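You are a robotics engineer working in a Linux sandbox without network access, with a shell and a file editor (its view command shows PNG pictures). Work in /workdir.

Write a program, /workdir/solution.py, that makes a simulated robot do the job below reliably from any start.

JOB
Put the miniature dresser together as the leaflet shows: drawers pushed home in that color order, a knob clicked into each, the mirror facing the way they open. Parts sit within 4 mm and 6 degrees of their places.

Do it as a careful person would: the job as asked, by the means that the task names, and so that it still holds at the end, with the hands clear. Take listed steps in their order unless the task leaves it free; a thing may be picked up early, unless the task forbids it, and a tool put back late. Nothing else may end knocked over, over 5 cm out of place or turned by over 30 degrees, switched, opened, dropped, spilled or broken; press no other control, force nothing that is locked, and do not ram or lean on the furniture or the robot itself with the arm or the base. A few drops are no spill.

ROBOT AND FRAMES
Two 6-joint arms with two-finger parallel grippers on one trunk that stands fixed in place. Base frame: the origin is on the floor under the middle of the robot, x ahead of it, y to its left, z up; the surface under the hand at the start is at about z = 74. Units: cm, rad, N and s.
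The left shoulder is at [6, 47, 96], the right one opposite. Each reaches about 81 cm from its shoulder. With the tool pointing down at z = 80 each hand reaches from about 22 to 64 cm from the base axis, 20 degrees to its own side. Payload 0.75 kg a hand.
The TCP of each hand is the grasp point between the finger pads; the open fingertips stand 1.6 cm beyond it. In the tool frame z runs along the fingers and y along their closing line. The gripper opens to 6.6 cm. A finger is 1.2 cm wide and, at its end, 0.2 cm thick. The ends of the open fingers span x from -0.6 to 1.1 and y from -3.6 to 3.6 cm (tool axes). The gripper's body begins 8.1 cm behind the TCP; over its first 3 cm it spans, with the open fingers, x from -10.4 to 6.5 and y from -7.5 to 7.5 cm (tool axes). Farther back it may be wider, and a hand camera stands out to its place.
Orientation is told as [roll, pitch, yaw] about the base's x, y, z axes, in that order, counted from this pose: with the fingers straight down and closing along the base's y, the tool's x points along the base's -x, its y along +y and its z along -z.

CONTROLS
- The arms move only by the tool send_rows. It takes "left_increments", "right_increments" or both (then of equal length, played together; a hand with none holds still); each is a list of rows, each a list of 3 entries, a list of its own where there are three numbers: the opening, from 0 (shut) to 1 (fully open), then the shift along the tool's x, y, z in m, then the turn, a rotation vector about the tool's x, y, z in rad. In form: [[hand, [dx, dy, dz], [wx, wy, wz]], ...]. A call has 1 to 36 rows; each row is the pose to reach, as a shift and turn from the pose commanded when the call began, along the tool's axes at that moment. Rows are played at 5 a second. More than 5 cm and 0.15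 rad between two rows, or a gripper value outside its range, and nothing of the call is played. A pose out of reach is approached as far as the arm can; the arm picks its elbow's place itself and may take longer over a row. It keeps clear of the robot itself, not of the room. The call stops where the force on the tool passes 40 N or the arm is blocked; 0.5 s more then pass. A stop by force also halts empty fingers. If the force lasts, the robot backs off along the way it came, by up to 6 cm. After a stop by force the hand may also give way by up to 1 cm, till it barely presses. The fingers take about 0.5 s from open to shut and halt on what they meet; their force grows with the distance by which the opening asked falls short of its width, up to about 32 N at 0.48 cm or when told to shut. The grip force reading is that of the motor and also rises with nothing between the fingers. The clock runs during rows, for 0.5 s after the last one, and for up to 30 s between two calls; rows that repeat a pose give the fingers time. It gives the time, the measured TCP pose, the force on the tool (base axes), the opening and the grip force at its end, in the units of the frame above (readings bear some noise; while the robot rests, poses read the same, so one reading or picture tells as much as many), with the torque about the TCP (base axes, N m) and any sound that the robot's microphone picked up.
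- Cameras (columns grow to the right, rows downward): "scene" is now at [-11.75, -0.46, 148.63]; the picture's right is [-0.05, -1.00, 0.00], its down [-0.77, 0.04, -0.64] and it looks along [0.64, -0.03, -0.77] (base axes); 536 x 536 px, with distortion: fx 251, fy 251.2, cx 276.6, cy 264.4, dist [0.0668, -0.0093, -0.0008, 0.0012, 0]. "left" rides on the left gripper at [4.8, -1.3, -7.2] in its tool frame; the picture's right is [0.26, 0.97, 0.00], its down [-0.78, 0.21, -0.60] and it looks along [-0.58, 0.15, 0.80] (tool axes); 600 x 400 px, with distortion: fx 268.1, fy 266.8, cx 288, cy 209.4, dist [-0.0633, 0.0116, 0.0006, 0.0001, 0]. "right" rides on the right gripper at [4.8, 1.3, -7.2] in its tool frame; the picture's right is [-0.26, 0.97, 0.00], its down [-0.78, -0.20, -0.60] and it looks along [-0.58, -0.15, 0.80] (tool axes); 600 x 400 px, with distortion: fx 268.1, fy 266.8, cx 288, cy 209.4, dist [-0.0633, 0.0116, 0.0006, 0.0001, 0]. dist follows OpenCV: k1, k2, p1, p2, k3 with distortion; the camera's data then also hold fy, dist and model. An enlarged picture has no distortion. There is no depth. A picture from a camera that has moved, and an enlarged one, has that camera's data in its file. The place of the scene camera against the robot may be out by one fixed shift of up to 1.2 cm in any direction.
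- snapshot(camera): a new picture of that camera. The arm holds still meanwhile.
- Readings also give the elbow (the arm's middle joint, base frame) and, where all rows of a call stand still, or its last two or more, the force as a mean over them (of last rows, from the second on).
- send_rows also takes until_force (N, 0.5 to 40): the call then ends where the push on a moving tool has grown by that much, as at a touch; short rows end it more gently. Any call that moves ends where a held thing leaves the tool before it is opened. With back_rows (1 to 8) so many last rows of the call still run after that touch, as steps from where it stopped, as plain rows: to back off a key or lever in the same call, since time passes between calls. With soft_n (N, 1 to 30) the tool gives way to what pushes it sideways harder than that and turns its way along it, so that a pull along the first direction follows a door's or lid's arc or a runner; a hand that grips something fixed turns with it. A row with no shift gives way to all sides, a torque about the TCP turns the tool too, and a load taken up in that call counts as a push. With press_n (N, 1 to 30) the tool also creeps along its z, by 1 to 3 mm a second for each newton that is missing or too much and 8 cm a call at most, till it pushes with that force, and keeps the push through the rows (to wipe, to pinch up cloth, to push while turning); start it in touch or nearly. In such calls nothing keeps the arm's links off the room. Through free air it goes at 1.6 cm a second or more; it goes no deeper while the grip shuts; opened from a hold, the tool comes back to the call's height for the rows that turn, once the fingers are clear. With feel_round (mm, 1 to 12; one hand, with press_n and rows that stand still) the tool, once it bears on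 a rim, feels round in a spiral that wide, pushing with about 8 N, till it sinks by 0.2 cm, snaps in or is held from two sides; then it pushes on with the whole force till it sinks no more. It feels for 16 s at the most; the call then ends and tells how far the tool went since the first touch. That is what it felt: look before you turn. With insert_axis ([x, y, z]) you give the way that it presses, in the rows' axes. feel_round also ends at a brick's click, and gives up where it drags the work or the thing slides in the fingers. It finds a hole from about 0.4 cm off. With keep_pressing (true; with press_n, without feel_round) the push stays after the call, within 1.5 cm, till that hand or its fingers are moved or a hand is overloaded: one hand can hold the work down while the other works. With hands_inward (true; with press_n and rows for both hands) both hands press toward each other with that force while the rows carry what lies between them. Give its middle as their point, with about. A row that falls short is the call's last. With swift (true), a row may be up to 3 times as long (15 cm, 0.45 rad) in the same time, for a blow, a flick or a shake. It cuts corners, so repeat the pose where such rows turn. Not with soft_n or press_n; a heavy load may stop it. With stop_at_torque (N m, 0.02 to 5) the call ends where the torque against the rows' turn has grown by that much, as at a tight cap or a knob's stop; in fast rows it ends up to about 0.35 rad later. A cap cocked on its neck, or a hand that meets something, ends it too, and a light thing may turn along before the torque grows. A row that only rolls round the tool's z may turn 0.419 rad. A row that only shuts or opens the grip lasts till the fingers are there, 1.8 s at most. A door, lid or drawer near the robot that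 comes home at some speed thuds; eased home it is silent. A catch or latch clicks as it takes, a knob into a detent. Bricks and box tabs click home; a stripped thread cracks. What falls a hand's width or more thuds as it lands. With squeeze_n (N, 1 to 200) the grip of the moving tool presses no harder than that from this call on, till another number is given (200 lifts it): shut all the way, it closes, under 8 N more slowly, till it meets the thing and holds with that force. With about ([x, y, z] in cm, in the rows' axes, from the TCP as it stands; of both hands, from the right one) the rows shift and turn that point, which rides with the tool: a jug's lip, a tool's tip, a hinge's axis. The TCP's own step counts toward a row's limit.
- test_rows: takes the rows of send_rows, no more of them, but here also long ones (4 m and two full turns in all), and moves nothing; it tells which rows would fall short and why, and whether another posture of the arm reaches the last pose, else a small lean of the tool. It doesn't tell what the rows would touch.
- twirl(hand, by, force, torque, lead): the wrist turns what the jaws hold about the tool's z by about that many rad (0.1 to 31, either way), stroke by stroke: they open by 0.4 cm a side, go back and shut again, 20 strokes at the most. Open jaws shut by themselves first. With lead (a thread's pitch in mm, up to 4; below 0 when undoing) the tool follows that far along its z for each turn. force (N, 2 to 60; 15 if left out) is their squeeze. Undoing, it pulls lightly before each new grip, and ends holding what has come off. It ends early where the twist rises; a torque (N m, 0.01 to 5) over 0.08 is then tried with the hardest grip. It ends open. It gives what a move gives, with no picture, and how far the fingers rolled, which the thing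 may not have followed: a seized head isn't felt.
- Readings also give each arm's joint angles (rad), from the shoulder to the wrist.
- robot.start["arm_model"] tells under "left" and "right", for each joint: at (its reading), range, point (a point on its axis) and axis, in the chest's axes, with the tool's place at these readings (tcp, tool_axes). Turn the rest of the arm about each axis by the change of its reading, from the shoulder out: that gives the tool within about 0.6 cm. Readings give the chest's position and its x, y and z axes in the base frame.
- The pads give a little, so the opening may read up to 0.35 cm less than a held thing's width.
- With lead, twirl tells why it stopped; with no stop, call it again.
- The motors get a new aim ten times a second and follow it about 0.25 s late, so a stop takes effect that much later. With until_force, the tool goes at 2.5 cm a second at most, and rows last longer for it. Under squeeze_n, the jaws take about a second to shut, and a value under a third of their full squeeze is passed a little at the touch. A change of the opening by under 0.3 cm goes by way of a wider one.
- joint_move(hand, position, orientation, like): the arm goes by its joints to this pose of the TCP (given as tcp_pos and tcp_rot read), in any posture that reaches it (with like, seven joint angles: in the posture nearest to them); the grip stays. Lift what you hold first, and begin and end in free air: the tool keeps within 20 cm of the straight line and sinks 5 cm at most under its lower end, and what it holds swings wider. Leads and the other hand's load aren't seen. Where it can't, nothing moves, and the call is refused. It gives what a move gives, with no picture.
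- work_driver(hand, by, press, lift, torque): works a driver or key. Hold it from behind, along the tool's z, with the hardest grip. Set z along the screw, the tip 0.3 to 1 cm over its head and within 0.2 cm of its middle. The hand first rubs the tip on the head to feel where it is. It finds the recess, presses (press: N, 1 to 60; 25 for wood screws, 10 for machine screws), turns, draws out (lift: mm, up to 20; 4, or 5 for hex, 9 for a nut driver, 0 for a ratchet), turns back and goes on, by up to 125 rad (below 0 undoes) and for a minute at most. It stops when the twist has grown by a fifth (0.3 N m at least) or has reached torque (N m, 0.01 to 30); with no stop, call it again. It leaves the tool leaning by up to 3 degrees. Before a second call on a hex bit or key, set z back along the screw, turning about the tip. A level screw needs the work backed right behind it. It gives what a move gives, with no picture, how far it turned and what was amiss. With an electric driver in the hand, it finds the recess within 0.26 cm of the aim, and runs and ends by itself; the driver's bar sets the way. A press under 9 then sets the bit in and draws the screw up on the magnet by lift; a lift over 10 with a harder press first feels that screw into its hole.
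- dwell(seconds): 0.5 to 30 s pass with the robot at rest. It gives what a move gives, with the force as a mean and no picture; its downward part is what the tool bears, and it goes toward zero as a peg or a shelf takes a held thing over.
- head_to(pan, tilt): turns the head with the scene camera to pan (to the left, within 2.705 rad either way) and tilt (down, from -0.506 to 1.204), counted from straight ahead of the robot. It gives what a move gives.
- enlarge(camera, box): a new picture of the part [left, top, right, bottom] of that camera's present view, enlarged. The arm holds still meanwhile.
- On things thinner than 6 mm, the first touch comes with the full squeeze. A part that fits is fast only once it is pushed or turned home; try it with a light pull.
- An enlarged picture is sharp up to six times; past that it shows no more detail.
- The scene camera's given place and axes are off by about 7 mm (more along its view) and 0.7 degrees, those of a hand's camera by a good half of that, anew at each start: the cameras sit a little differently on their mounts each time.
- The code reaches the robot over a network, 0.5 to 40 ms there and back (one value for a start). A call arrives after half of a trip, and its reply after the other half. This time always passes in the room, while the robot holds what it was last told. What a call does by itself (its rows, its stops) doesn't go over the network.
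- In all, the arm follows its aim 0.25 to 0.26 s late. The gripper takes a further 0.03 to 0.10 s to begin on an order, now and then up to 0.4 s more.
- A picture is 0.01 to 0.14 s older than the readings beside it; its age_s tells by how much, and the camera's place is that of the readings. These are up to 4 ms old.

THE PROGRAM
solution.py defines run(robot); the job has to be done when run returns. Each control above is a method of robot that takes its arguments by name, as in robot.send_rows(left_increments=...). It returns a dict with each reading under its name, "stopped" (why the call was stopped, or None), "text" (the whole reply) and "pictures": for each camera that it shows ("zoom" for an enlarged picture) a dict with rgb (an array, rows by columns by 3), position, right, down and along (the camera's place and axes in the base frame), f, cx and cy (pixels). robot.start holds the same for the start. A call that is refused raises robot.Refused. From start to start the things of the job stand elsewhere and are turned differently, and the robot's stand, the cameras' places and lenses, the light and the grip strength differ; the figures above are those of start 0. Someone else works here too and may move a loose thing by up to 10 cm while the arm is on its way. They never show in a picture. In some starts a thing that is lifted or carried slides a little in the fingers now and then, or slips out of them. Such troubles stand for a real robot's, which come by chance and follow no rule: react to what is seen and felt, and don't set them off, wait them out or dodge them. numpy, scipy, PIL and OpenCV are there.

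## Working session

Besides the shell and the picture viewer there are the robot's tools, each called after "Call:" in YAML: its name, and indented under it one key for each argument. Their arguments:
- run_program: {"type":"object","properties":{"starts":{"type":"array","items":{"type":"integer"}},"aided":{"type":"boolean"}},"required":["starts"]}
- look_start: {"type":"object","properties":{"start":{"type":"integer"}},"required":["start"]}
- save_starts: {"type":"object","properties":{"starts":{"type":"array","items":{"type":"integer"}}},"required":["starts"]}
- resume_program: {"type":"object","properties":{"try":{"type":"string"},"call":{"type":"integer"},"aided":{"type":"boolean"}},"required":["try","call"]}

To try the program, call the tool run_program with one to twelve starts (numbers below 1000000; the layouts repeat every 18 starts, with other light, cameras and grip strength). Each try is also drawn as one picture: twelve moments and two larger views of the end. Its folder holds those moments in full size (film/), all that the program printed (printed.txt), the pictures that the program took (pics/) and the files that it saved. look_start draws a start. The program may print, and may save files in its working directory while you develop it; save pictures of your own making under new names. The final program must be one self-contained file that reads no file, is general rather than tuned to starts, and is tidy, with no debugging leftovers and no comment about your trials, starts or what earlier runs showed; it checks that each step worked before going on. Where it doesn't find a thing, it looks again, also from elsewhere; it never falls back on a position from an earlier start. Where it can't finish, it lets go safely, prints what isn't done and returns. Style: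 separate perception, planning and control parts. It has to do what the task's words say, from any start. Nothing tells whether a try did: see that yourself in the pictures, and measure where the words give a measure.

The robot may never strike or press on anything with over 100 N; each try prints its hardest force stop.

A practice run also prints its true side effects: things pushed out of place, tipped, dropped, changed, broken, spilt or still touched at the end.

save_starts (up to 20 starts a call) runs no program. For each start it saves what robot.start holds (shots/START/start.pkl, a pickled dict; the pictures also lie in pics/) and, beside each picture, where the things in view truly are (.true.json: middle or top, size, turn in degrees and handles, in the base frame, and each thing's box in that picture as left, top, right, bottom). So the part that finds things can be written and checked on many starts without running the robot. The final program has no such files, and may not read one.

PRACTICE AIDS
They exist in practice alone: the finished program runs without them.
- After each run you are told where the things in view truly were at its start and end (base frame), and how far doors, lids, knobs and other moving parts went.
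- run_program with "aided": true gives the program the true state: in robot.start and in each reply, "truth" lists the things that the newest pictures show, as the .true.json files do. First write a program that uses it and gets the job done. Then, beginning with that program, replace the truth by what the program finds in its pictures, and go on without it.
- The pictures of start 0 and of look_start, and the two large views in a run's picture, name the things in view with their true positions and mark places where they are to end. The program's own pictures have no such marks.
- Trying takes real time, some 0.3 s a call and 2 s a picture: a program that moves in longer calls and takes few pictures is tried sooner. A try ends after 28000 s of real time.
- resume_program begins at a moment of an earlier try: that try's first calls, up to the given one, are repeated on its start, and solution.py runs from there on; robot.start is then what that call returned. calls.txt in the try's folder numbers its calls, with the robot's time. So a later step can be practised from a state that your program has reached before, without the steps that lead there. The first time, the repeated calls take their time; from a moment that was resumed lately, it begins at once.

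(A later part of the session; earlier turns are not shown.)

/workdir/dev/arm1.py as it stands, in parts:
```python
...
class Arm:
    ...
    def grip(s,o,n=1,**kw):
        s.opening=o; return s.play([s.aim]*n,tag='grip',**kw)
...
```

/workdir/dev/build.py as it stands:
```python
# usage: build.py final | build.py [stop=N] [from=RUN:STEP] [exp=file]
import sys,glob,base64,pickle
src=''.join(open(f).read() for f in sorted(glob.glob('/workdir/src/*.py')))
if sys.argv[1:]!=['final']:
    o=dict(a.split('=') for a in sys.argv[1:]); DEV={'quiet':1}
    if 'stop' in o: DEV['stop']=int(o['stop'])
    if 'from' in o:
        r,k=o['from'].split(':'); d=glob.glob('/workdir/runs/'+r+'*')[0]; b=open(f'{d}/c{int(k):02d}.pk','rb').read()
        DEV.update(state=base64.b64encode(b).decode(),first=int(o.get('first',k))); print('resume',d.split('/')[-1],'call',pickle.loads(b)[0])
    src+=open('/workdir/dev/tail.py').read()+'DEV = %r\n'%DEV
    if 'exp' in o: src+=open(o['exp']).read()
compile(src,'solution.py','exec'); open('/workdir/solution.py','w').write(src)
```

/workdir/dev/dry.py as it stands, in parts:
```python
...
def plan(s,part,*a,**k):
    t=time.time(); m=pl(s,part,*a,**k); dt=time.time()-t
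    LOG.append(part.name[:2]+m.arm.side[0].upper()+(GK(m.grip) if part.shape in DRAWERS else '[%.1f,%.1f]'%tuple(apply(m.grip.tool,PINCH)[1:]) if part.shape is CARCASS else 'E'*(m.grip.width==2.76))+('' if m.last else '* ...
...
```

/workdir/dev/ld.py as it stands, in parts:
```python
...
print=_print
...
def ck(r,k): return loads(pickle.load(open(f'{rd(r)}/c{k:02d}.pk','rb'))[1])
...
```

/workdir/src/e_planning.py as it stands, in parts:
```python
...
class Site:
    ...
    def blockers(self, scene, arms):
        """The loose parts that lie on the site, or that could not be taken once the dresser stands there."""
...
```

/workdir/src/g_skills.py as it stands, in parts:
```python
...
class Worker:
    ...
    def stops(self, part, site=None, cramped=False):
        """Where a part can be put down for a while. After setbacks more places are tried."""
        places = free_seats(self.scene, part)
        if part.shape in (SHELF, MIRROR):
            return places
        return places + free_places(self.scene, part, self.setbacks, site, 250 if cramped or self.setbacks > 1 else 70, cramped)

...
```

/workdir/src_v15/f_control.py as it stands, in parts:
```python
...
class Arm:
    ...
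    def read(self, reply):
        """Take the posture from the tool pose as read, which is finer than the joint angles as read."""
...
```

```bash
cd /workdir && cat src/e_planning.py | head -330
```

```text
# ======================================================================================
# Planning: free space, grips and moves
# ======================================================================================

BACK_OFF = 4.5
CHASSIS_FRONT, CHASSIS_TOP, CHASSIS_MARGIN = 17.0, 83.0, 1.1
CHASSIS = Frame(np.eye(4), None, Shape("chassis", [block((-20, CHASSIS_FRONT), (-70, 70), (40, CHASSIS_TOP), ROBOT)]))
# What the robot keeps off its forearm, and what it keeps off its chassis: balls (x, y, z, radius) in the tool frame.
HAND_CORNERS = np.array([(-10.6, y, z, 0) for y in (-2.6, 2.6) for z in (-16, -10)] + [(0, y, -11.2, 0) for y in (-7.7, 7.7)])
HAND_BULK = np.array([(x, y, z, 0.5) for x, z in ((-10, -9.8), (-10, -11.4), (-10, -13), (-7, -15)) for y in (-2, 2)]
                     + [(0, y, z, 0.5) for y in (-7.2, 7.2) for z in (-8.5, -10.7)]
                     + [(0, 0, z, radius) for z, radius in ((0, 1.8), (-4.5, 2.6), (-13.5, 3.9), (-17, 3.7), (-20, 3.0))] + [(4.7, 0, -9, 1.5)])
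HAND_EYE = np.array([4.8, 0.0, -7.2])
SIGHT_LINE = np.linspace(HAND_EYE, PINCH, 7)[1:5]


def hand_balls(width):
    """The hand as balls (x, y, z, radius) in the tool frame; the fingers are points along their edges."""
    sections = np.vstack([(1.65, -0.35, 1.0, 0.0, 0.25), FINGER_SECTIONS[1:]])[::-1]
    balls = []
    for z in (1.65, 0.8, 0.0, -1.0, -2.0, -3.2, -4.6, -6.2):
        low, high, inner, outer = (np.interp(z, sections[:, 0], sections[:, k]) for k in range(1, 5))
        balls += [(x, side * (width / 2 + y), z, 0) for side in (-1, 1)
                  for x, y in ((low, inner), (high, inner), (low, outer), (high, outer), ((low + high) / 2, outer))]
    balls += [(x, y, -10, 2.3) for x, y in ((-1.2, 6), (0.3, 6), (-2.2, 3.8), (0.8, 4), (-3.5, 1.5), (1.5, 1.5)) for y in (-y, y)]
    balls += [(0, 0, z, 4.2) for z in (-13.5, -17, -20)]
    balls += [(x, y, z, 2.5) for x, z in ((-5.5, -12.5), (-9.3, -11.8), (-9.3, -14.2), (4.7, -9)) for y in (-1.2, 1.2)]
    return np.array(balls, float)


def arm_balls(model, postures, carried):
    """Centres (..., n, 3) and radii of the balls that ride on the tool, followed by those of the forearm."""
    elbow, wrist, tool, _ = model.links(postures)
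    forearm = elbow[..., None, :] + np.linspace(0, 0.87, 8)[:, None] * (wrist - elbow)[..., None, :]
    return np.concatenate([apply_each(tool, carried[:, :3]), forearm], -2), np.r_[carried[:, 3], np.full(8, 4.0)]


def skin(bodies, spacing=2.4):
    """Points all over the boxes of some bodies."""
    points = []
    for body in bodies:
        for low, high in body.shape.boxes:
            counts = np.ceil((high - low) / spacing).astype(int) + 1
            grid = np.stack(np.meshgrid(*(np.linspace(a, b, n) for a, b, n in zip(low, high, counts))), -1).reshape(-1, 3)
            points.append(apply(body.world, grid[((grid == low) | (grid == high)).any(1)]))
    points = np.vstack(points)
    return points[np.unique(np.rint(points / (0.3 * spacing)), axis=0, return_index=True)[1]]


def strain(model, postures, give=0.0):
    """A cost that is near 0 for easy postures, rises toward the robot's own limits and is infinite beyond them.

    The limits keep some room in hand, of which `give` (rad) may be used up.
    """
    margin = np.minimum(postures - JOINT_LOW, JOINT_HIGH - postures)
    elbow, wrist, tool, _ = Kinematics.links(model, postures)
    corners, bulk = (apply_each(tool, balls[:, :3]) for balls in (HAND_CORNERS, HAND_BULK))
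    corners, back = corners - wrist[..., None, :], unit(elbow - wrist)[..., None, :]
    apart = np.linalg.norm(corners - back * np.maximum((corners * back).sum(-1, keepdims=True), 0), axis=-1).min(-1) - 4
    outside = np.maximum(bulk[..., ::2] - (CHASSIS_FRONT, CHASSIS_TOP) - CHASSIS_MARGIN, 0)
    apart = np.minimum(apart, 2 * (np.linalg.norm(outside, axis=-1) - HAND_BULK[:, 3]).min(-1))
    cost = np.exp(-np.maximum(margin, 0) / (0.1, 0.1, 0.25, 0.1, 0.15, 0.1)) @ (2, 2, 6, 2, 2, 2) + np.exp(-np.maximum(apart, 0))
    return np.where((margin > -give).all(-1) & (apart > -10 * give), cost, np.inf)


class Space:
    """The room that one arm has among some bodies and the other arm, with a finger opening and perhaps a load."""

    def __init__(self, model, bodies, width, other=None, load=None):
        self.model, self.other = model, other
        self.obstacles = Obstacles([*bodies, CHASSIS])
        self.carried = hand_balls(width)
        if load is not None:
            self.carried = np.vstack([self.carried, np.insert(load, 3, 0, 1)])

    def gaps(self, postures):
        """How far the whole arm, and how far its bulky parts, stay from the bodies."""
        centres, radii = arm_balls(self.model, postures, self.carried)
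        gaps = self.obstacles.distance(centres) - radii
        return np.array([gaps.min(-1), gaps[..., radii > 0].min(-1)])

    def clearance(self, postures):
        """How far the arm stays from the bodies and from the other arm."""
        centres, radii = arm_balls(self.model, postures, self.carried)
        nearest = (self.obstacles.distance(centres) - radii).min(-1)
        if self.other is not None:
            for centre, radius in zip(*self.other):
                if np.linalg.norm(np.clip(centre, centres.min((0, 1)), centres.max((0, 1))) - centre) < 14:
                    nearest = np.minimum(nearest, (np.linalg.norm(centres - centre, axis=-1) - radii).min(-1) - radius - 1)
        return nearest

    def dense(self, corners, step=3.0, turn_step=0.115):
        """Postures along straight joint moves through the corners, near enough together to be rows."""
        path = [corners[0]]
        for start, end in zip(corners, corners[1:]):
            shares = np.linspace(0, 1, 25)
            tools = self.model.tool(start + shares[:, None] * (end - start))
            cosines = (np.einsum("nij,nij->n", tools[1:, :3, :3], tools[:-1, :3, :3]) - 1) / 2
            lengths = np.maximum(np.linalg.norm(np.diff(tools[:, :3, 3], axis=0), axis=1) / step, np.arccos(np.clip(cosines, -1, 1)) / turn_step)
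            lengths = np.r_[0, np.cumsum(np.maximum(lengths, np.abs(end - start).max() / 24 / 0.2) + 1e-6)]
            marks = np.linspace(0, lengths[-1], math.ceil(lengths[-1]) + 1)[1:]
            path += list(start + np.interp(marks, lengths, shares)[:, None] * (end - start))

    def free(self, path, ends, margin):
        """Whether a path keeps the margin, and stays above low clutter, except as it leaves and nears its ends."""
        tools, strained = self.model.tool(path), np.isinf(strain(self.model, path))
        away = [np.linalg.norm(tools[:, :3, 3] - tools[k, :3, 3], axis=1) for k in (0, -1)]
        if (strained & (away[0] > 5 * strained[0])).any():
            return False
        aside = np.min([np.linalg.norm(tools[:, :2, 3] - tools[k, :2, 3], axis=1) for k in (0, -1)], 0)
        lowest = (tools[:, 2, :3] @ self.carried[:, :3].T - self.carried[:, 3]).min(1) + tools[:, 2, 3]
        if ((lowest < TABLE + CLUTTER_HEIGHT) & (aside > 4)).any():
            return False
        needed = np.minimum(margin, np.minimum(*(end - 0.2 + 0.15 * distance for end, distance in zip(ends, away))))
        return all((self.clearance(path[k::3]) >= needed[k::3]).all() for k in range(min(3, len(path))))

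    def raised(self, posture):
        """Postures above and behind this one."""
        tool = self.model.tool(posture)
        inward = unit((self.model.shoulder - tool[:3, 3]) * (1, 1, 0))
        steps = [Z * 5, Z * 10, Z * 16, -tool[:3, 2] * 6, -tool[:3, 2] * 12, Z * 10 + inward * 4, Z * 18 + inward * 8, Z * 26 + inward * 12]
        postures, reached = self.model.solve(np.array([shift(*step) @ tool for step in steps]))
        nearby = [q for q in postures[reached] if np.abs(q - posture).max() < 1.2]
        return nearby + [posture - (0, lean, 0, 0, 0, 0) for lean in (0.2, 0.45) if len(nearby) < 5]

    def route(self, start, goal, margins=(2.5, 1.3)):
        """A free path of postures from start to goal, or None."""
        ends = self.clearance(np.array([start, goal]))
        options = [[q for q in (start, a, b, goal) if q is not None]
                   for a in [None, *self.raised(start)] for b in [None, *self.raised(goal)]]
        random = np.random.default_rng(0)
        for corners in [options[k] for k in random.integers(len(options), size=160)]:
            middle = (corners[1] + corners[-2]) / 2 + random.normal((0, -0.3, 0, 0, 0, 0), (0.3, 0.25, 0.3, 0.4, 0.4, 0.4))
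            options.append(corners[:len(corners) // 2] + [middle] + corners[len(corners) // 2:])
        options.sort(key=lambda corners: np.linalg.norm(np.diff(corners, axis=0) * (1, 1, 1, 0.4, 0.5, 0.3), axis=1).sum() + 0.15 * len(corners))
        for margin in margins:
            for corners in options:
                path = self.dense(corners)
                if self.free(path, ends, margin):
                    return path
        return None

    def straight(self, tools):
        """The postures for a row of tool poses, or None if the arm cannot run through them."""
        postures, reached = self.model.solve(np.array(tools))
        smooth = len(tools) < 2 or np.abs(np.diff(postures, axis=0)).max() < 0.6
        return postures if reached.all() and smooth and np.isfinite(strain(self.model, postures)).all() else None


class Grip:
    """A way to hold a part: the tool's pose in the part's frame, the width held and the opening to come with."""

    def __init__(self, tool, width, opening, cost):
        self.tool, self.width, self.opening, self.cost = tool, width, opening, cost


def pinches(spots, closing, approach, tilts, width, opening, depth=0.7, view=0.4, cost=0.0):
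    """Grips at these spots, leaning about the closing line. `view` is the cost of having the camera on the lower side."""
    grips = []
    for spot, tilt, side in itertools.product(spots, np.radians(tilts), (-1, 1)):
        along = turn(closing * tilt) @ approach
        tool = frame(along, np.cross(side * closing, along))
        tool[:3, 3] = spot - tool[:3, :3] @ (PINCH[0], 0, PINCH[2] - depth)
        lower = np.sign(round(tool[:3, 0] @ approach, 3))
        grips.append(Grip(tool, width, opening, cost + 0.8 * tilt ** 2 + 0.5 * (abs(view) + view * lower)))
    return grips


def edge_pinches(spots, closing, approach, tilts, width, opening, cost=0.0):
    """Grips in which the fingertips reach as far as the spots, along the approach, and no farther."""
    return [grip for tilt in tilts for grip in pinches(np.array(spots) - approach * 0.5 * abs(math.sin(math.radians(tilt))),
                                                       closing, approach, [tilt], width, opening, 0.0, cost=cost)]


def knob_grips():
    """Grips on a knob's head: from its own side, from the peg's side, and some last resorts for tight spots.

    The first kind cost more where the hand's camera would only graze the drawer's front.
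    """
    def across(height, tilts, depth, opening=3.0, cost=0.0):
        return pinches([(0, 0, height)], X, -Z, [way * tilt for tilt in tilts for way in {-1, 1 if tilt else -1}], 1.7, opening, depth, -0.6, cost)

    grips = across(1.25, range(0, 41, 10), 0.45) + across(1.25, [50], 0.3) + across(1.25, [60, 70], 0.36)
    for grip in grips:
        grip.cost += np.clip(1.2 * (4.5 - apply(grip.tool, HAND_EYE)[2]), 0, 4)
    grips += across(1.2, [105], 0.3) + across(1.12, [120, 135], 0.18) + across(1.15, [150, 170], 0.25)
    grips += across(1.25, [45], 0.15, cost=5) + across(1.25, [65, 90, 115], 0.3, 2.3, 5) + across(1.15, [15, 165], 0.3, 2.3, 5)
    return grips + pinches([(0, 0, 0.59)], Z, X, [0], 2.76, 4.4, 0.45, cost=4) + pinches([(0, 0, 0.59)], Z, X, [0, 11], 2.76, 3.8, 0.18, cost=8)


def boss_grips(offsets):
    """Grips on the top's boss, at these distances from its middle."""
    return [grip for x, tilt in itertools.product(offsets, range(-60, 61, 10))
            for grip in edge_pinches([(x, BOSS_Y, PLATE + 0.18 + abs(tilt) / 300)], Y, -Z, [tilt], 2.3, 4.2, abs(x))]


def grips_of(shape):
    """All the ways in which a part of this shape may be held, but for its symmetry."""
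    some, many = range(-45, 46, 15), range(-70, 71, 10)
    if shape is SHELF:
        return (pinches([(0, 2.2 - DEPTH / 2, 0)], Z, Y, range(-30, 31, 10), 0.5, 2.2)
                + pinches([(0, 1.3 - DEPTH / 2, 0)], Z, Y, range(-45, 46, 5), 0.5, 2.2, cost=0.8))
    if shape is KNOB:
        return knob_grips()
    if shape is TOP:
        return boss_grips([0])
    if shape is MIRROR:
        return pinches([(0, 0, 6.6)], Y, -Z, many, 0.75, 2.6, view=1.5) + pinches([(0, 0, 4.63)], X, -Z, many, 5.8, 6.6, 0.3, cost=2.5)
    if shape is CARCASS:
        walls = (-5.86, 5.86)
        deep = pinches([(x, FRONT, z + DRAWER_PLAY / 3) for x in walls for z in BAYS[1:3]], X, Y, (-30, -15, -8, 0, 8, 15, 30), 0.88, 3.0, 3.4, 0)
        for grip in deep:
            grip.tool = grip.tool @ shift(x=0.25)
        return (deep + pinches([(x, FRONT + 1.5, z) for x in walls for z in BAYS[1:3]], X, Y, (-45, 45), 0.88, 3.0, view=0)
                + pinches([(x, 0, CROWN - 1.5) for x in walls], X, -Z, some, 0.88, 3.0, view=0)
                + pinches([(0, BACK + 0.25, CROWN - 1.5)], Y, -Z, some, 0.5, 2.6, view=0))
    flat = turn(X * -FINGER_TAPER)
    grips = pinches([(0, 1.5, -0.07)], flat @ Z, flat @ Y, range(-30, 31, 10), 3.8, 5.8)
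    grips += edge_pinches([(0, 0.6, 0)], Z, Y, range(-30, 31, 10), 4.0, 5.8, 3.0)
    for pitch in np.radians([10, 18]):
        grips += pinches([(0, 0.3 + 2.3 * pitch, 0)], turn(X * pitch) @ Z, turn(X * pitch) @ Y, range(-30, 31, 15), 4.1, 6.2, cost=3.5 + 15 * pitch)
    for tilt, y, z in ((40, 4.5, 1.0), (45, 4.0, 1.0), (45, 4.3, 0.7), (50, 3.6, 1.0), (50, 4.15, 0.45), (55, 3.25, 1.0), (55, 3.9, 0.2), (60, 3.6, 0.1)):
        grips += pinches([(x, y, z) for x in (-5, 5)], X, Y, [-tilt], 0.4, 2.2, view=1.0, cost=0.5 * y + 2 * z - 2)
    grips += pinches([(x, 4.5, 1.0) for x in (-5, 5)], X, -Z, (-45, -15, 15), 0.4, 2.2, cost=2)
    return grips + [grip for side in (-1, 1) for grip in pinches([(4.6 * side, 0.6, 0)], Z, Y, [45 * side], 4.0, 5.8, 0.3, cost=4)]


def pokes_of(shape):
    """Poses of the shut fingers just in front of a shelf or a drawer."""
    pokes = []
    for x in (0, -2.4, 2.4, -3.6, 3.6):
        spot = [(x, shape.low[1] - 0.25, 0.05 if shape is SHELF else -0.7)]
        pokes += edge_pinches(spot, Z, Y, range(-30, 31, 10), 0, 0, abs(x))
        if shape is SHELF:
            for down in turn(X * -0.4), turn(X * -0.6):
                pokes += edge_pinches(spot, down @ Z, down @ Y, range(-30, 31, 10), 0, 0, abs(x) + 0.5)
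        else:
            pokes += edge_pinches(spot, X, Y, (-30, -40, -50), 0, 0, abs(x))
    return pokes


def twins_of(shape):
    """The turns that leave a shape as it is."""
    if shape is SHELF:
        return np.array([np.eye(4)] + [spin(axis, np.pi) for axis in (X, Y, Z)])
    if shape is KNOB:
        return np.array([spin(Z, angle) for angle in np.arange(16) * np.pi / 8])
    return np.eye(4)[None]


class Place:
    """A pose for a part, perhaps in a hole or slot of a base. It gets there by a straight stroke from the direction `out`."""

    def __init__(self, world, stroke, cost=0.0, out=Z, base=None, barred_arms=()):
        self.world, self.cost, self.out, self.lift = world, cost, out, shift(*(stroke * out))
        self.base, self.barred_arms = base, barred_arms


class Seat:
    """Where a part is to sit in another. Heights count from there, along the way by which the part comes out."""

    # Per shape: the direction out, the heights of the first touch and of letting go, and how far in it is surely inside.
    KINDS = {SHELF: (-Y, BACK - FRONT, 0, 0.25), TOP: (Z, 0.77, 0, 0.39), KNOB: (Z, PEG, 0, 0.39), MIRROR: (Z, TAB, 0, 0.6),
             **dict.fromkeys(DRAWERS, (-Y, BACK - FRONT + OVERHANG, 5.6, 1.5))}
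    AIMS = ((0, 0), (0, 0), (0, 0.12), (0, -0.12), (0.12, 0), (-0.12, 0))

    def __init__(self, base, local, shape, twin=np.eye(4)):
        self.frame, self.shape, self.base = Frame(local @ twin, base), shape, base
        while self.base.parent is not None:
            self.base = self.base.parent
        out, self.depth, self.release, sure = self.KINDS[shape]
        self.depth = SLOT_DEPTH if base.shape is RACK else self.depth
        out = np.rint(out @ twin[:3, :3])
        self.tip, self.inside, self.allowance = frame(out, X, out * (shape.hull @ out).min()), self.depth - sure, np.zeros(3)

    @property
    def out(self):
        return (self.frame.world @ self.tip)[:3, 2]

    def place(self, barred_arms=()):
        return Place(self.pose(self.release), self.depth + 2.0 - self.release, out=self.out, barred_arms=barred_arms)

    def pose(self, height, x=0.0, y=0.0, yaw=0.0, tilt=0.0):
        """The part's pose with its tip this high over the seat; x runs along the part's width.

        A drawer enters the middle of its bay and then sinks onto the shelf.
        """
        y += np.interp(height, (4.5, 7.5), (0, DRAWER_PLAY / 2)) * (self.shape in DRAWERS)
        return self.frame.world @ self.tip @ shift(x, y, height) @ spin(Z, yaw) @ spin(Y, tilt) @ inverse(self.tip)

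    def offset(self, part):
        """Shift and turn of a part's tip from its seated pose."""
        return difference(inverse(self.pose(0) @ self.tip) @ part.world @ self.tip, np.eye(4))

    def way_in(self, attempt):
        """The offsets at which the part is measured and at which it is aimed, and the stages that then lead it inside.

        A stage has its offsets, and the point along the part's width that has to be inside after it. A shelf goes
        in corner by corner, the first from within the carcass, and a wiggle makes each find its groove. The other
        parts go round in small circles; those with round pegs first try it straight.
        """
        depth, (x, y) = self.depth, self.AIMS[attempt]
        if self.shape is SHELF:
            tilt, corner, shares = 0.07, SHELF.high[0], np.linspace(0, 1, 33)
            wiggle = np.sin(8 * np.pi * shares) * np.interp(shares, (0, 0.4, 0.8, 1), (0.2, 0.4, 0.4, 0.2)) * (1.3 if attempt else 1) / corner
            first = [(depth + h, x - 0.6, y, yaw, tilt) for h, yaw in zip(np.linspace(0.6, -0.12, 8), wiggle)]
            first += [(depth - 0.12, x - 0.45 + 0.75 * done, y, yaw, tilt) for done, yaw in zip(shares, wiggle)]
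            second = [(depth - 0.25 - 0.7 * done, x + 0.1 + 0.2 * done, y - corner * yaw, yaw, tilt) for done, yaw in zip(shares, wiggle / 2)]
            return (depth + 1.3, x - 0.6, y, 0, tilt), (depth + 0.7, x - 0.6, y, 0, tilt), [(first, corner), (second, -corner)]
        turns = np.linspace(0, 3, 25)
        circle = np.exp(2j * np.pi * turns)
        if self.shape in DRAWERS:
            way = [(8.6 - 0.3 * done, x + spot.real, y + 0.7 * spot.imag) for done, spot in zip(turns, np.minimum(0.1 + 0.1 * turns, 0.28) * circle)]
            return (depth + 0.45, x, y), (depth - 0.5, x, y), [([(8.9, x, y), *way, (7.65,), (7.6,)], 0)]
        way = [(depth - 0.15 - 0.08 * done, x + spot.real, y + spot.imag) for done, spot in zip(turns, np.minimum(0.1 * turns, 0.2) * circle)]
        way = way if attempt or self.shape is MIRROR else way[:1]
        way = [(depth, x, y), *way, *((h, x, y) for h in np.linspace(depth - 0.4, self.inside - 0.35, 3))]
        return (depth + 0.75, x, y), (depth + 0.15, x, y), [(way, 0)]


class Move:
    """One pick and place. The grip refers to the part's pose `start`, and to the place's pose turned by `twin`."""

    def __init__(self, arm, grip, start, place, twin, last):
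        self.arm, self.grip, self.start, self.place, self.twin, self.last = arm, grip, start, place, twin, last
        self.end = place.world @ twin
```

```bash
cd /workdir && cat src/e_planning.py | tail -n +331
```

```text
class MovePlanner:
    """Chooses arm and grip for bringing a part to one of some places, by way of other places if need be."""

    REGRIP = 4.0

    def __init__(self, scene, arms, part, grips=None):
        self.part, self.arms, self.twins = part, arms, twins_of(part.shape)
        self.family = scene.family(part) or [part]
        self.others = [body for body in scene.solids() if body not in self.family]
        own = Obstacles(self.family)
        self.grips = []
        for grip in grips or grips_of(part.shape):
            balls = hand_balls(grip.opening)
            if part is arms[0].held or (own.distance(apply(part.world @ grip.tool, balls[:, :3])) - balls[:, 3]).min() > 0.05:
                self.grips.append(grip)
        self.tools = np.array([grip.tool for grip in self.grips])

    def postures(self, place):
        """Postures at the grip, backed off and lifted: (arm, grip, twin, 3, 6)."""
        tools = (place.world @ self.twins)[None] @ self.tools[:, None]
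        stages = np.stack([tools, tools @ shift(z=-BACK_OFF), place.lift @ tools], -3)
        return np.array([arm.model.solve(stages)[0] for arm in self.arms])

    def reach_costs(self, place):
        postures = self.postures(place)
        costs = np.array([strain(arm.model, q).max(-1) for arm, q in zip(self.arms, postures)])
        costs[np.ptp(postures, axis=-2).max(-1) > 1.0] = np.inf
        costs[[arm in place.barred_arms for arm in self.arms]] = np.inf
        if self.part.shape is CARCASS:
            tools = place.world @ self.tools @ shift(*PINCH)
            lever = np.abs((np.cross(apply(place.world, CARCASS_WEIGHT) - tools[:, :3, 3], Z) * tools[:, :3, 1]).sum(1))
            costs += np.where(lever < 6, 0.2 * lever ** 2, np.inf)[:, None]
        return costs

    def room_costs(self, place, costs):
        """The reach costs, raised for grips that are tight or blocked, that have failed, or in which the hand's camera is blind."""
        postures, tools = self.postures(place), (place.world @ self.twins)[None] @ self.tools[:, None]
        costs += 3 * (Obstacles(self.others).distance(apply_each(tools, SIGHT_LINE)).min(-1) < 0.5)
        for a, arm in enumerate(self.arms):
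            for tool in arm.failed_grips:
                costs[a] += 10 * (np.abs((tools - tool) * (1, 1, 1, 0.2)).max((-1, -2)) < 0.25)
            for opening in {grip.opening for grip in self.grips}:
                chosen = np.isfinite(costs[a]) & np.array([grip.opening == opening for grip in self.grips])[:, None]
                if chosen.any():
                    room, beside_bulk = Space(arm.model, self.others, opening).gaps(postures[a][chosen]).min(-1)
                    costs[a][chosen] += np.where(room > 0.08, 1.5 * np.exp(-np.maximum(room, 0) / 0.5) + 2.5 * np.exp(-np.maximum(beside_bulk, 0)), np.inf)
        return costs

    def taking_costs(self):
        """What it costs to take the part where it is: (arm, grip)."""
        start = Place(self.part.world, 3.0)
        return self.room_costs(start, self.reach_costs(start)).min(-1)

    def effort(self, place=None):
        """The cost of the best grip that takes the part where it is and, if a place is given, suits that too."""
        costs = self.taking_costs() + [grip.cost for grip in self.grips]
        return (costs if place is None else costs + self.room_costs(place, self.reach_costs(place)).min(-1)).min()

    def touches(self, place):
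        """The arms and grips with which the part can be reached at a place, best first."""
        costs = self.room_costs(place, self.reach_costs(place))[..., 0] + [grip.cost for grip in self.grips]
        costs += 0.3 * np.linalg.norm(self.postures(place)[:, :, 0, 0] - [[arm.q] for arm in self.arms], axis=-1)
        order = np.argsort(costs, axis=None)[:np.isfinite(costs).sum()]
        return [(self.arms[a], self.grips[g]) for a, g in zip(*np.unravel_index(order, costs.shape))]

    def onward(self, places, last):
        """The moves of a part that is held already, best first."""
        costs = np.array([self.room_costs(place, self.reach_costs(place))[0, 0] + place.cost for place in places]).ravel()
        for k in np.argsort(costs)[:np.isfinite(costs).sum()]:
            place, twin = divmod(k, len(self.twins))
            yield Move(self.arms[0], self.grips[0], self.part.world, places[place], self.twins[twin], last)

    def moves(self, goals, stops, lift, setbacks):
        """The first moves of the best plans, best first. After setbacks other grips get their chance."""
        places = [Place(self.part.world, lift), *goals, *stops]
        full = np.array([self.reach_costs(place) for place in places])
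        extra = np.array([place.cost for place in places])
        grip_costs = np.tile([grip.cost for grip in self.grips], len(self.arms))
        grip_costs += setbacks * np.random.default_rng(setbacks).random(len(grip_costs))
        is_goal, checked = np.array([place in goals for place in places]), set()
        while True:
            table = full.min(-1).reshape(len(places), -1)
            remaining, rounds = np.where(is_goal, extra, np.inf), []
            for _ in range(3 if stops else 1):
                arrival = table + remaining[:, None]
                arrival[0] = np.inf
                totals = table + arrival.min(0) + grip_costs
                rounds.append((totals.argmin(1), arrival.argmin(0)))
                remaining = np.where(is_goal, extra, totals.min(1) + self.REGRIP + extra)
            if not np.isfinite(remaining[0]):
                return
            chain = [0]
            for best_grip, best_place in reversed(rounds):
                if not is_goal[chain[-1]]:
                    chain.append(best_place[best_grip[chain[-1]]])
            if set(chain) <= checked:
                a, g = divmod(rounds[-1][0][0], len(self.grips))
                first, second = (self.twins[full[k, a, g].argmin()] for k in chain[:2])
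                yield Move(self.arms[a], self.grips[g], self.part.world @ first, places[chain[1]], second, bool(is_goal[chain[1]]))
                full[chain[1], a, g] = np.inf
            for k in set(chain) - checked:
                full[k] = self.room_costs(places[k], full[k])
                checked.add(k)


def swing(space, hull, grip, start, end):
    """Tool poses that carry the carcass low over the bench between two resting poses, never face down; or None."""
    random = np.random.default_rng(0)
    whole = turn_vector(end[:3, :3] @ start[:3, :3].T)
    turns = [whole] + [whole - 2 * np.pi * unit(whole)] * (norm(whole) > 2.2)
    first, final = (apply(matrix, CARCASS.centre)[:2] for matrix in (start, end))
    plans = [(0.3 * height + 0.1 * norm(aside) + abs(share - 0.5), vector, height, (first + final) / 2 + aside, share)
             for vector in turns for height in (2.0, 4.0, 7.0, 11.0)
             for aside, share in [(np.zeros(2), 0.5), *zip(random.normal(0, 6, (40, 2)), random.choice([0, 0.15, 0.35, 0.5, 0.65, 0.85, 1], 40))]]
    for _, vector, height, via, share in sorted(plans, key=lambda plan: plan[0]):
        keys = np.array([(*first, 0, 0), (*first, 0, height), (*via, share, height), (*final, 1, height), (*final, 1, 2.0)])
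        poses = []
        for a, b in zip(keys, keys[1:]):
            count = math.ceil(max(norm(b[:2] - a[:2]) / 1.6, abs(b[3] - a[3]) / 1.0, abs(b[2] - a[2]) * norm(vector) / 0.08))
            for x, y, done, lifted in np.linspace(a, b, count + 1)[1:]:
                rotation = turn(vector * done) @ start[:3, :3]
                middle = rotation @ CARCASS.centre
                poses.append(pose(rotation, (x - middle[0], y - middle[1], TABLE + lifted - (hull @ rotation[2]).min())))
        poses = np.array(poses)
        postures = space.straight(poses @ grip.tool)
        if postures is not None and (poses[:, 2, 1] < max(0.06, start[2, 1] + 0.01)).all():
            needed = np.minimum(1.2, space.clearance(postures[:1])[0] - 0.3 + 0.2 * np.arange(len(poses)))
            if all((space.clearance(postures[k::4]) > needed[k::4]).all() for k in range(min(4, len(poses)))):
                return poses
    return None


def viewpoints(space, mount, target, distances=(16, 21, 27)):
    """Free postures from which the hand's camera sees a point in the upper half of its picture, easiest first."""
    tools = []
    aim = turn(X * -0.25)
    for distance, rise, bearing, roll in itertools.product(distances, (45, 62, 80), range(0, 360, 30), range(0, 360, 45)):
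        rise, bearing, roll = np.radians([rise, bearing, roll])
        sight = -np.array([math.cos(rise) * math.cos(bearing), math.cos(rise) * math.sin(bearing), math.sin(rise)])
        tools.append(frame(sight, np.cross(sight, Z), target - distance * sight) @ spin(Z, roll) @ pose(aim) @ inverse(mount))
    postures = space.model.solve(np.array(tools))[0]
    costs = strain(space.model, postures) + 0.1 * np.abs(postures[:, [3, 5]]).sum(1)
    order = np.argsort(costs)[:min(240, np.isfinite(costs).sum())]
    return postures[order][space.clearance(postures[order]) > 3.0] if len(order) else postures[:0]


def spots_shown(scene, camera, spots):
    """Which of the spots a hand's camera at this pose shows, near enough and clear of its fingers."""
    x, y, z = apply(inverse(camera), spots).T
    return (np.abs(x) < 0.8 * z) & (y > -0.65 * z) & (y < 0.05 * z) & (z < 36) & scene.in_sight(camera[:3, 3], spots)


class Site:
    """The strip of bench, up to the sill, where the dresser is built.

    The carcass first lies there with its feet toward the robot. Then it stands facing the robot, far
    enough from the chassis for a hand to reach the lowest drawer.
    """

    WIDTH, LYING_LENGTH, STAND_X = 14.0, 24.0, 45.5
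    DRESSER = Shape("dresser", [block((-7.5, 7.5), (-6, 6.5), (0, CROWN + PLATE), UNKNOWN)])

    def __init__(self, x, y):
        self.x, self.y = x, y

    def lying(self):
        return resting(CARCASS, CARCASS.stances[1][0], -np.pi / 2, (self.x + CARCASS.centre[2], self.y))

    def standing(self, x=STAND_X, yaw=0.0):
        return resting(CARCASS, Z, yaw - np.pi / 2, (x, self.y))

    def dresser(self):
        return Frame(self.standing(), None, self.DRESSER)

    def distance(self, points, length=60.0):
        outside = np.abs(points[..., :2] - (self.x + length / 2, self.y)) - (length / 2, self.WIDTH / 2)
        return np.linalg.norm(np.maximum(outside, 0), axis=-1)

    def covers(self, part, length=60.0):
        return self.distance(skin([part], 1.0), length).min() < 1.8

    def blockers(self, scene, arms):
        """The loose parts that lie on the site, or that could not be taken once the dresser stands there."""
        def hemmed_in(part):
            planner = MovePlanner(scene, arms, part)
            planner.others = [body for body in planner.others if not body.under(scene.carcass)]
            without = planner.effort()
            planner.others.append(self.dresser())
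            return planner.effort() > without + (2 if part.shape is KNOB else 4)

        return [part for part in scene.loose() if part in scene.drawers + scene.knobs and (self.covers(part) or hemmed_in(part))]

    @classmethod
    def choose(cls, scene, arms):
        """The site that the arms reach best and that takes the least clearing."""
        fixtures = skin([body for body in (scene.rack, scene.holder, scene.top) if body in scene.known])
        shelves = MovePlanner(scene, arms[1:], Frame(np.eye(4), None, SHELF))
        grip_costs = [grip.cost for grip in shelves.grips]
        removal = {part: min(20, MovePlanner(scene, arms, part).effort())
                   for part in scene.loose() if part in scene.drawers + scene.knobs}
        best = (np.inf, None)
        for x, y in itertools.product(np.arange(19.0, 33), np.arange(-14.0, 18)):
            site = cls(x, y)
            plinth = np.c_[np.full(5, x + 2.5), y + np.linspace(-7, 7, 5)]
            if site.distance(fixtures).min() < 1.8 or x + cls.LYING_LENGTH > scene.sill.world[0, 3] - 3 or scene.room_at(plinth).min() < 0.4:
                continue
            farthest = Place(shift(y=2) @ site.lying() @ SHELF_SEATS[-1], 11)
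            cost = 0.15 * abs(y) + 3 * max(0, abs(y - 2) - 13) + min(90, 5 * (shelves.reach_costs(farthest)[0].min(-1) + grip_costs).min())
            cost += sum(2 + removal[part] * site.covers(part, cls.LYING_LENGTH) for part in removal if site.covers(part))
            best = min(best, (cost, site), key=lambda entry: entry[0])
        return best[1]


def ways_to_rest(part, clearing):
    """The directions of a part that may point up when it is put down.

    A knob is laid on its side or let go aslant, so that it tips onto it. One that stands on its head may stay so.
    """
    stances = [up for up, _ in part.shape.stances]
    if part.shape is not KNOB:
        return stances[:2 if part.shape in DRAWERS and part.world[2, 2] > 0.9 else 1]
    if (part.local[2, 2] > 0 if part.parent else part.world[2, 2] < -0.5):
        return [stances[2], unit((1, 0, -0.36)), stances[1]]
    return [stances[2], unit((1, 0, 0.6))][:1 + clearing]


def free_places(scene, part, seed=0, site=None, count=70, cramped=False):
    """Some places where a part can rest, on the bare bench or on the rack, and off the site if one is given.

    Where the bench is cramped, they may lie nearer to the site and to other things.
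    """
    shape, room = part.shape, 0.5 if cramped else 1.0
    others = Obstacles([body for body in scene.known + scene.clutter if not body.under(part) and body not in (scene.bench, scene.rack)])
    spots = np.vstack([part.middle[:2], scene.CELLS[::2, ::2][scene.room_at(scene.CELLS[::2, ::2]) > 2.5]])
    spots = np.insert(spots, 2, 0, 1)
    if shape is not KNOB:
        spots = np.vstack([spots, apply(shift(z=-TABLE) @ scene.rack.world, [(x, y, RACK_HEIGHT) for x in (-1, 1, 3) for y in (-1.5, 0, 1.5)])])
    turned = [resting(shape, up, yaw, (0, 0)) for up in ways_to_rest(part, site is not None) for yaw in np.arange(12) * np.pi / 6]
    worlds = np.array([shift(*spot) @ world for spot in spots for world in turned])
    points = apply_each(worlds, apply(inverse(part.world), skin([part], 3.0)))
    off_rack = Obstacles([scene.rack]).distance(points)
    on_rack = (points[..., 2].min(1) > TABLE + 1) & (off_rack < 0.3).any(1)
    allowed = on_rack | ((scene.room_at(points).min(1) > 0.8 * room) & (off_rack.min(1) > room))
    allowed &= Obstacles(scene.clutter).distance(points).min(1) > 4 * room
    if site is not None:
        allowed &= (site.distance(points).min(1) > 1.5 + room) & (Obstacles([site.dresser()]).distance(points).min(1) > 7 * room)
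        allowed &= ~on_rack | cramped
    worlds, rooms = worlds[allowed], others.distance(points[allowed]).min(1)
    costs = np.where(rooms > 1.0, 4 * np.exp(-rooms / 2.5) + 0.03 * np.linalg.norm(worlds[:, :3, 3] - part.middle, axis=1), np.inf)
    costs += 0.3 * np.maximum(worlds[:, 0, 3] - scene.sill.world[0, 3] + 11, 0)
    order = np.argsort(costs + 6 * np.random.default_rng(seed).random(len(costs)))[:min(count, np.isfinite(costs).sum())]
    return [Place(worlds[k], 3.0, costs[k] + (shape is KNOB) * (4 + 5 * abs(worlds[k, 2, 2]))) for k in order]


def free_seats(scene, part):
    """The empty holes of the holder for a knob, or the empty slots of the rack for a shelf or the mirror."""
    return [Place(world, 3.4, base=base) for base, world in nests(part.shape, [scene.rack, *scene.loose()])]
```

```bash
cd /workdir && cat > dev/t125.py <<'E'
exec(open('/workdir/dev/ld.py').read())
job=ck('032_start70',52); W=job.worker; S=job.scene
k=S.drawers[0]; t=time.time()
print('blockers',[b.name for b in job.site.blockers(S,W.arms)],time.time()-t, 'setbacks',W.setbacks)
for cr in (False,True):
    t=time.time(); goals=W.stops(k,job.site,cr); stops=W.stops(k); print(cr,len(goals),len(stops),time.time()-t)
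    try:
        m=W.plan(k,goals,stops); print(m.arm.side,m.last,m.grip.width,m.end[:3,3],m.end[:3,2],time.time()-t)
    except NoPlan as e: print('noplan',time.time()-t)
E
OMP_NUM_THREADS=1 python dev/t125.py; cat dev/dry.py | head -60
```

```text
blockers ['cream'] 1.7933602333068848 setbacks 2
False 0 250 1.008906364440918
noplan 1.9256742000579834
True 145 250 0.7391185760498047
right True 3.8 [ 45.29 -17.57  84.5 ] [-1.  0.  0.] 2.3025944232940674
# dry run of the real Job on true layouts with a perfect robot and no cameras
exec(open('/workdir/dev/off.py').read())
LOG=[]
def play(self,aims,**k):
    rows,aims=self.rows(aims); self.q=aims[-1].copy(); self.aim=self.q.copy(); Arm.nrows+=len(rows)
    bad=~np.isfinite(strain(self.model,np.array(aims)))
    if bad.any(): LOG.append('!strain(%s)'%sys._getframe(3).f_code.co_name)
    if self.opening>0 or self.grip is None: self.width=self.opening
    if self.held is not None and self.held.shape is KNOB and self.held.world[2,3]>79 and sys._getframe(4).f_code.co_name=='click_in': self.snaps+=1
    self.place_frames()
Arm.nrows=0; Arm.play=play; Servos.lag=lambda s,q,w:np.zeros(6); Servos.learn=lambda *a:None; Arm.synchronise=lambda s:None
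def fingers(self,o,squeeze=200):
    self.opening=o; self.width=sys._getframe(1).f_locals['grip'].width if o==0 else o; self.place_frames()
Arm.set_fingers=fingers
Eyes.look=lambda *a,**k:True; Eyes.survey=lambda s:None; Eyes.search_by_hand=lambda *a:None; Eyes.face_bench=lambda s:None
Worker.get_ready=lambda s:setattr(s.eyes,"camera",Frame(shift(-11,0,148))); Worker.calibrate=lambda s,a:None
sd=Worker.sight_drawer
def sight_drawer(s,arm,d,seat,spread):
    if spread==.4: d.local=seat.frame.local
    return seat.offset(d)[2]
Worker.sight_drawer=sight_drawer
pl=Worker.plan
Worker.sight=lambda *a,**k:None
def GK(g): return {3.8:'',4.0:'s',4.1:'p',.4:'w%.1f'%apply(g.tool,PINCH)[2]}.get(g.width,'?')
def plan(s,part,*a,**k):
    t=time.time(); m=pl(s,part,*a,**k); dt=time.time()-t
    LOG.append(part.name[:2]+m.arm.side[0].upper()+(GK(m.grip) if part.shape in DRAWERS else '[%.1f,%.1f]'%tuple(apply(m.grip.tool,PINCH)[1:]) if part.shape is CARCASS else 'E'*(m.grip.width==2.76))+('' if m.last else '*')+('(%.0fs)'%dt if dt>8 else '')); return m
Worker.plan=plan
def dry(n,prep=None):
    job=make(n); job.robot.Refused=KeyError; S=job.scene; LOG.clear(); t=time.time(); Arm.nrows=0
    for k in S.knobs:
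        if k not in S.known: k.put(S.holder.world@NESTS[HOLDER,KNOB][S.knobs.index(k)]); S.known.append(k)
    if prep: prep(job)
    job.MOST_SETBACKS=1; job.run()
    print(n,'site',job.site.x,job.site.y,' '.join(LOG),'rows',Arm.nrows,'%.0fs'%(time.time()-t),flush=True)
    return job
if __name__=='__main__':
    for n in map(int,sys.argv[1:]): dry(n)
```

```bash
cd /workdir && (time (export OMP_NUM_THREADS=1; python dev/dry.py 0 1 2 3 4 5 6 7 8 > /tmp/d1.txt 2>&1 & python dev/dry.py 9 10 11 12 13 14 15 16 17 > /tmp/d2.txt 2>&1; wait)) 2>&1 | tail -3; grep -hE "together|Not done|Trace|Error" /tmp/d1.txt /tmp/d2.txt | sort | uniq -c; tail -5 /tmp/d1.txt
```

```text
Still running in the background as job /tmp/bash_jobs.1000/f1fa33d0ff49 (pid 14590).
```

```bash
cd /workdir; cat /tmp/d1.txt /tmp/d2.txt | cut -c1-250
```

```text
The dresser is together.
0 site 21.0 -1.0 caR[-1.5,14.7] shR shR shR caR[-1.4,10.5] toR* toR crL grL teL* teLw0.2 blL* blLw0.5 knR knR knR knR miR rows 2833 61s
The dresser is together.
1 site 21.0 -3.0 knR(9s) caR[-1.4,10.5] shR shR shR caR[-1.4,10.5] toR* toR crLp* crL grL teLw0.5 blL* blLw0.5 knR knR knR knR miR rows 2983 71s
The dresser is together.
2 site 21.0 -6.0 crL grL caR[-1.4,10.4] shR shR shR caR[-1.4,10.5] toR* toR crL grL teL* teLw0.5 blL* blLw0.5 knR knR knR knR miR rows 3030 67s
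The dresser is together.
3 site 26.0 -7.0 crR teL knR(8s) caR[-1.4,10.5] shR shR shR caR[-1.5,10.0] toR crR grLw0.2 teLw0.2 !strain(straight) blLw0.5 knR knR knR knR miR rows 2925 70s
The dresser is together.
4 site 21.0 2.0 crLp knR knR caL[4.5,20.5]* caL[-1.5,10.0] shR shR shR caL[-1.5,10.0] toR* toR crL grL teLw0.5 blRw0.5 knR knR knR knR miR rows 3057 76s
The dresser is together.
5 site 21.0 2.0 crLs blR knR caL[-1.4,10.4] shR shR shR caL[-1.5,10.0] toR* toR crL grL teLp* teLw-0.4 blR* blRw0.5 knR knR knR knR miR rows 3147 68s
The dresser is together.
6 site 21.0 -1.0 crRs* crL caL[-1.5,14.7] shR shR shR knR caR[-1.4,10.5] toR crL grL teL* teLw-0.4 blL* blLw0.5 knR knR knR knR miR rows 3008 61s
The dresser is together.
7 site 21.0 -1.0 crL teL caL[-1.4,10.4] shR shR shR caR[-1.4,10.5] toR* toR crL grL teL* teLw0.5 blLw0.5 knR knR knR knR* knR miR rows 3028 54s
The dresser is together.
9 site 21.0 -3.0 knR(9s) caR[-1.4,10.5] shR shR shR caR[-1.4,10.5] toR* toR crL grL teL* teLw0.5 blL* blLw0.5 knR knR knR knR miR rows 2928 93s
The dresser is together.
10 site 26.0 2.0 crL blR knR(8s) knR(8s) caL[-1.4,10.9] shR shR shR caL[-1.4,10.5] toR* toR crL grLw-0.4 teL* teLw-0.1 blR* blRw0.5 knR knR knR knR miR rows 3198 91s
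The dresser is together.
11 site 26.0 2.0 caL[4.5,20.6]* caL[-1.5,10.0] shR shR shR knR(8s) caL[-1.4,10.5] toR* toR crL grL teLp* teLw-0.4 blL* blLw0.5 knR knR knR knR miR rows 2977 70s
The dresser is together.
12 site 26.0 2.0 blL knR(9s) caL[4.5,20.6]* caL[-1.5,10.0] shR shR shR caL[-1.5,10.0] toR* toR crLs grL teLw0.5 blL* blLw0.5 knR knR knR knR* knR miR rows 3053 86s
The dresser is together.
13 site 26.0 7.0 grL blL knR caL[-1.4,10.9] shR shR shR caL[-1.4,10.5] toR* toR crL grL teL* teLw-0.4 blR* blRw0.5 knR knR knR knR* knR miR rows 3206 74s
The dresser is together.
14 site 21.0 7.0 crLs knR caL[-1.4,10.4] shR shR shR caL[-1.4,10.4] toR* toR crL grL teLw0.2 blLw0.5 knR knR knR knR miR rows 2739 49s
The dresser is together.
15 site 26.0 2.0 blL knR caL[4.5,20.6]* caL[-1.4,10.4] shR shR shR caL[-1.5,10.0] toR* toR crL grL teLp* teLw0.5 blL* blLw0.5 knR knR knR knR miR rows 3053 52s
The dresser is together.
16 site 21.0 -1.0 caR[-1.9,9.2] shR shR shR crR caR[-1.5,10.0] toR crR grL teLw0.5 blLw0.5 knR knR knR knR miR rows 2617 41s
```

```bash
cd /workdir && sleep 45; grep -hE "^(8|17) " /tmp/d1.txt /tmp/d2.txt | cut -c1-200; rm -rf src_v16; cp -r src src_v16 && python dev/build.py
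```

```text
8 site 21.0 -3.0 knR knR knR caR[-1.4,10.5] shR shR shR caR[-1.4,10.5] toR* toR crL grL teL* teLw-0.4 blL* blLw0.5 knR knR knR knR miR rows 3051 82s
17 site 26.0 2.0 blL knR knR caL[-1.5,10.0] shR shR shR caL[-1.5,10.0] toR* toR crL grL teLw0.5 blLw0.5 knR knR knR knR miR rows 2852 62s
```

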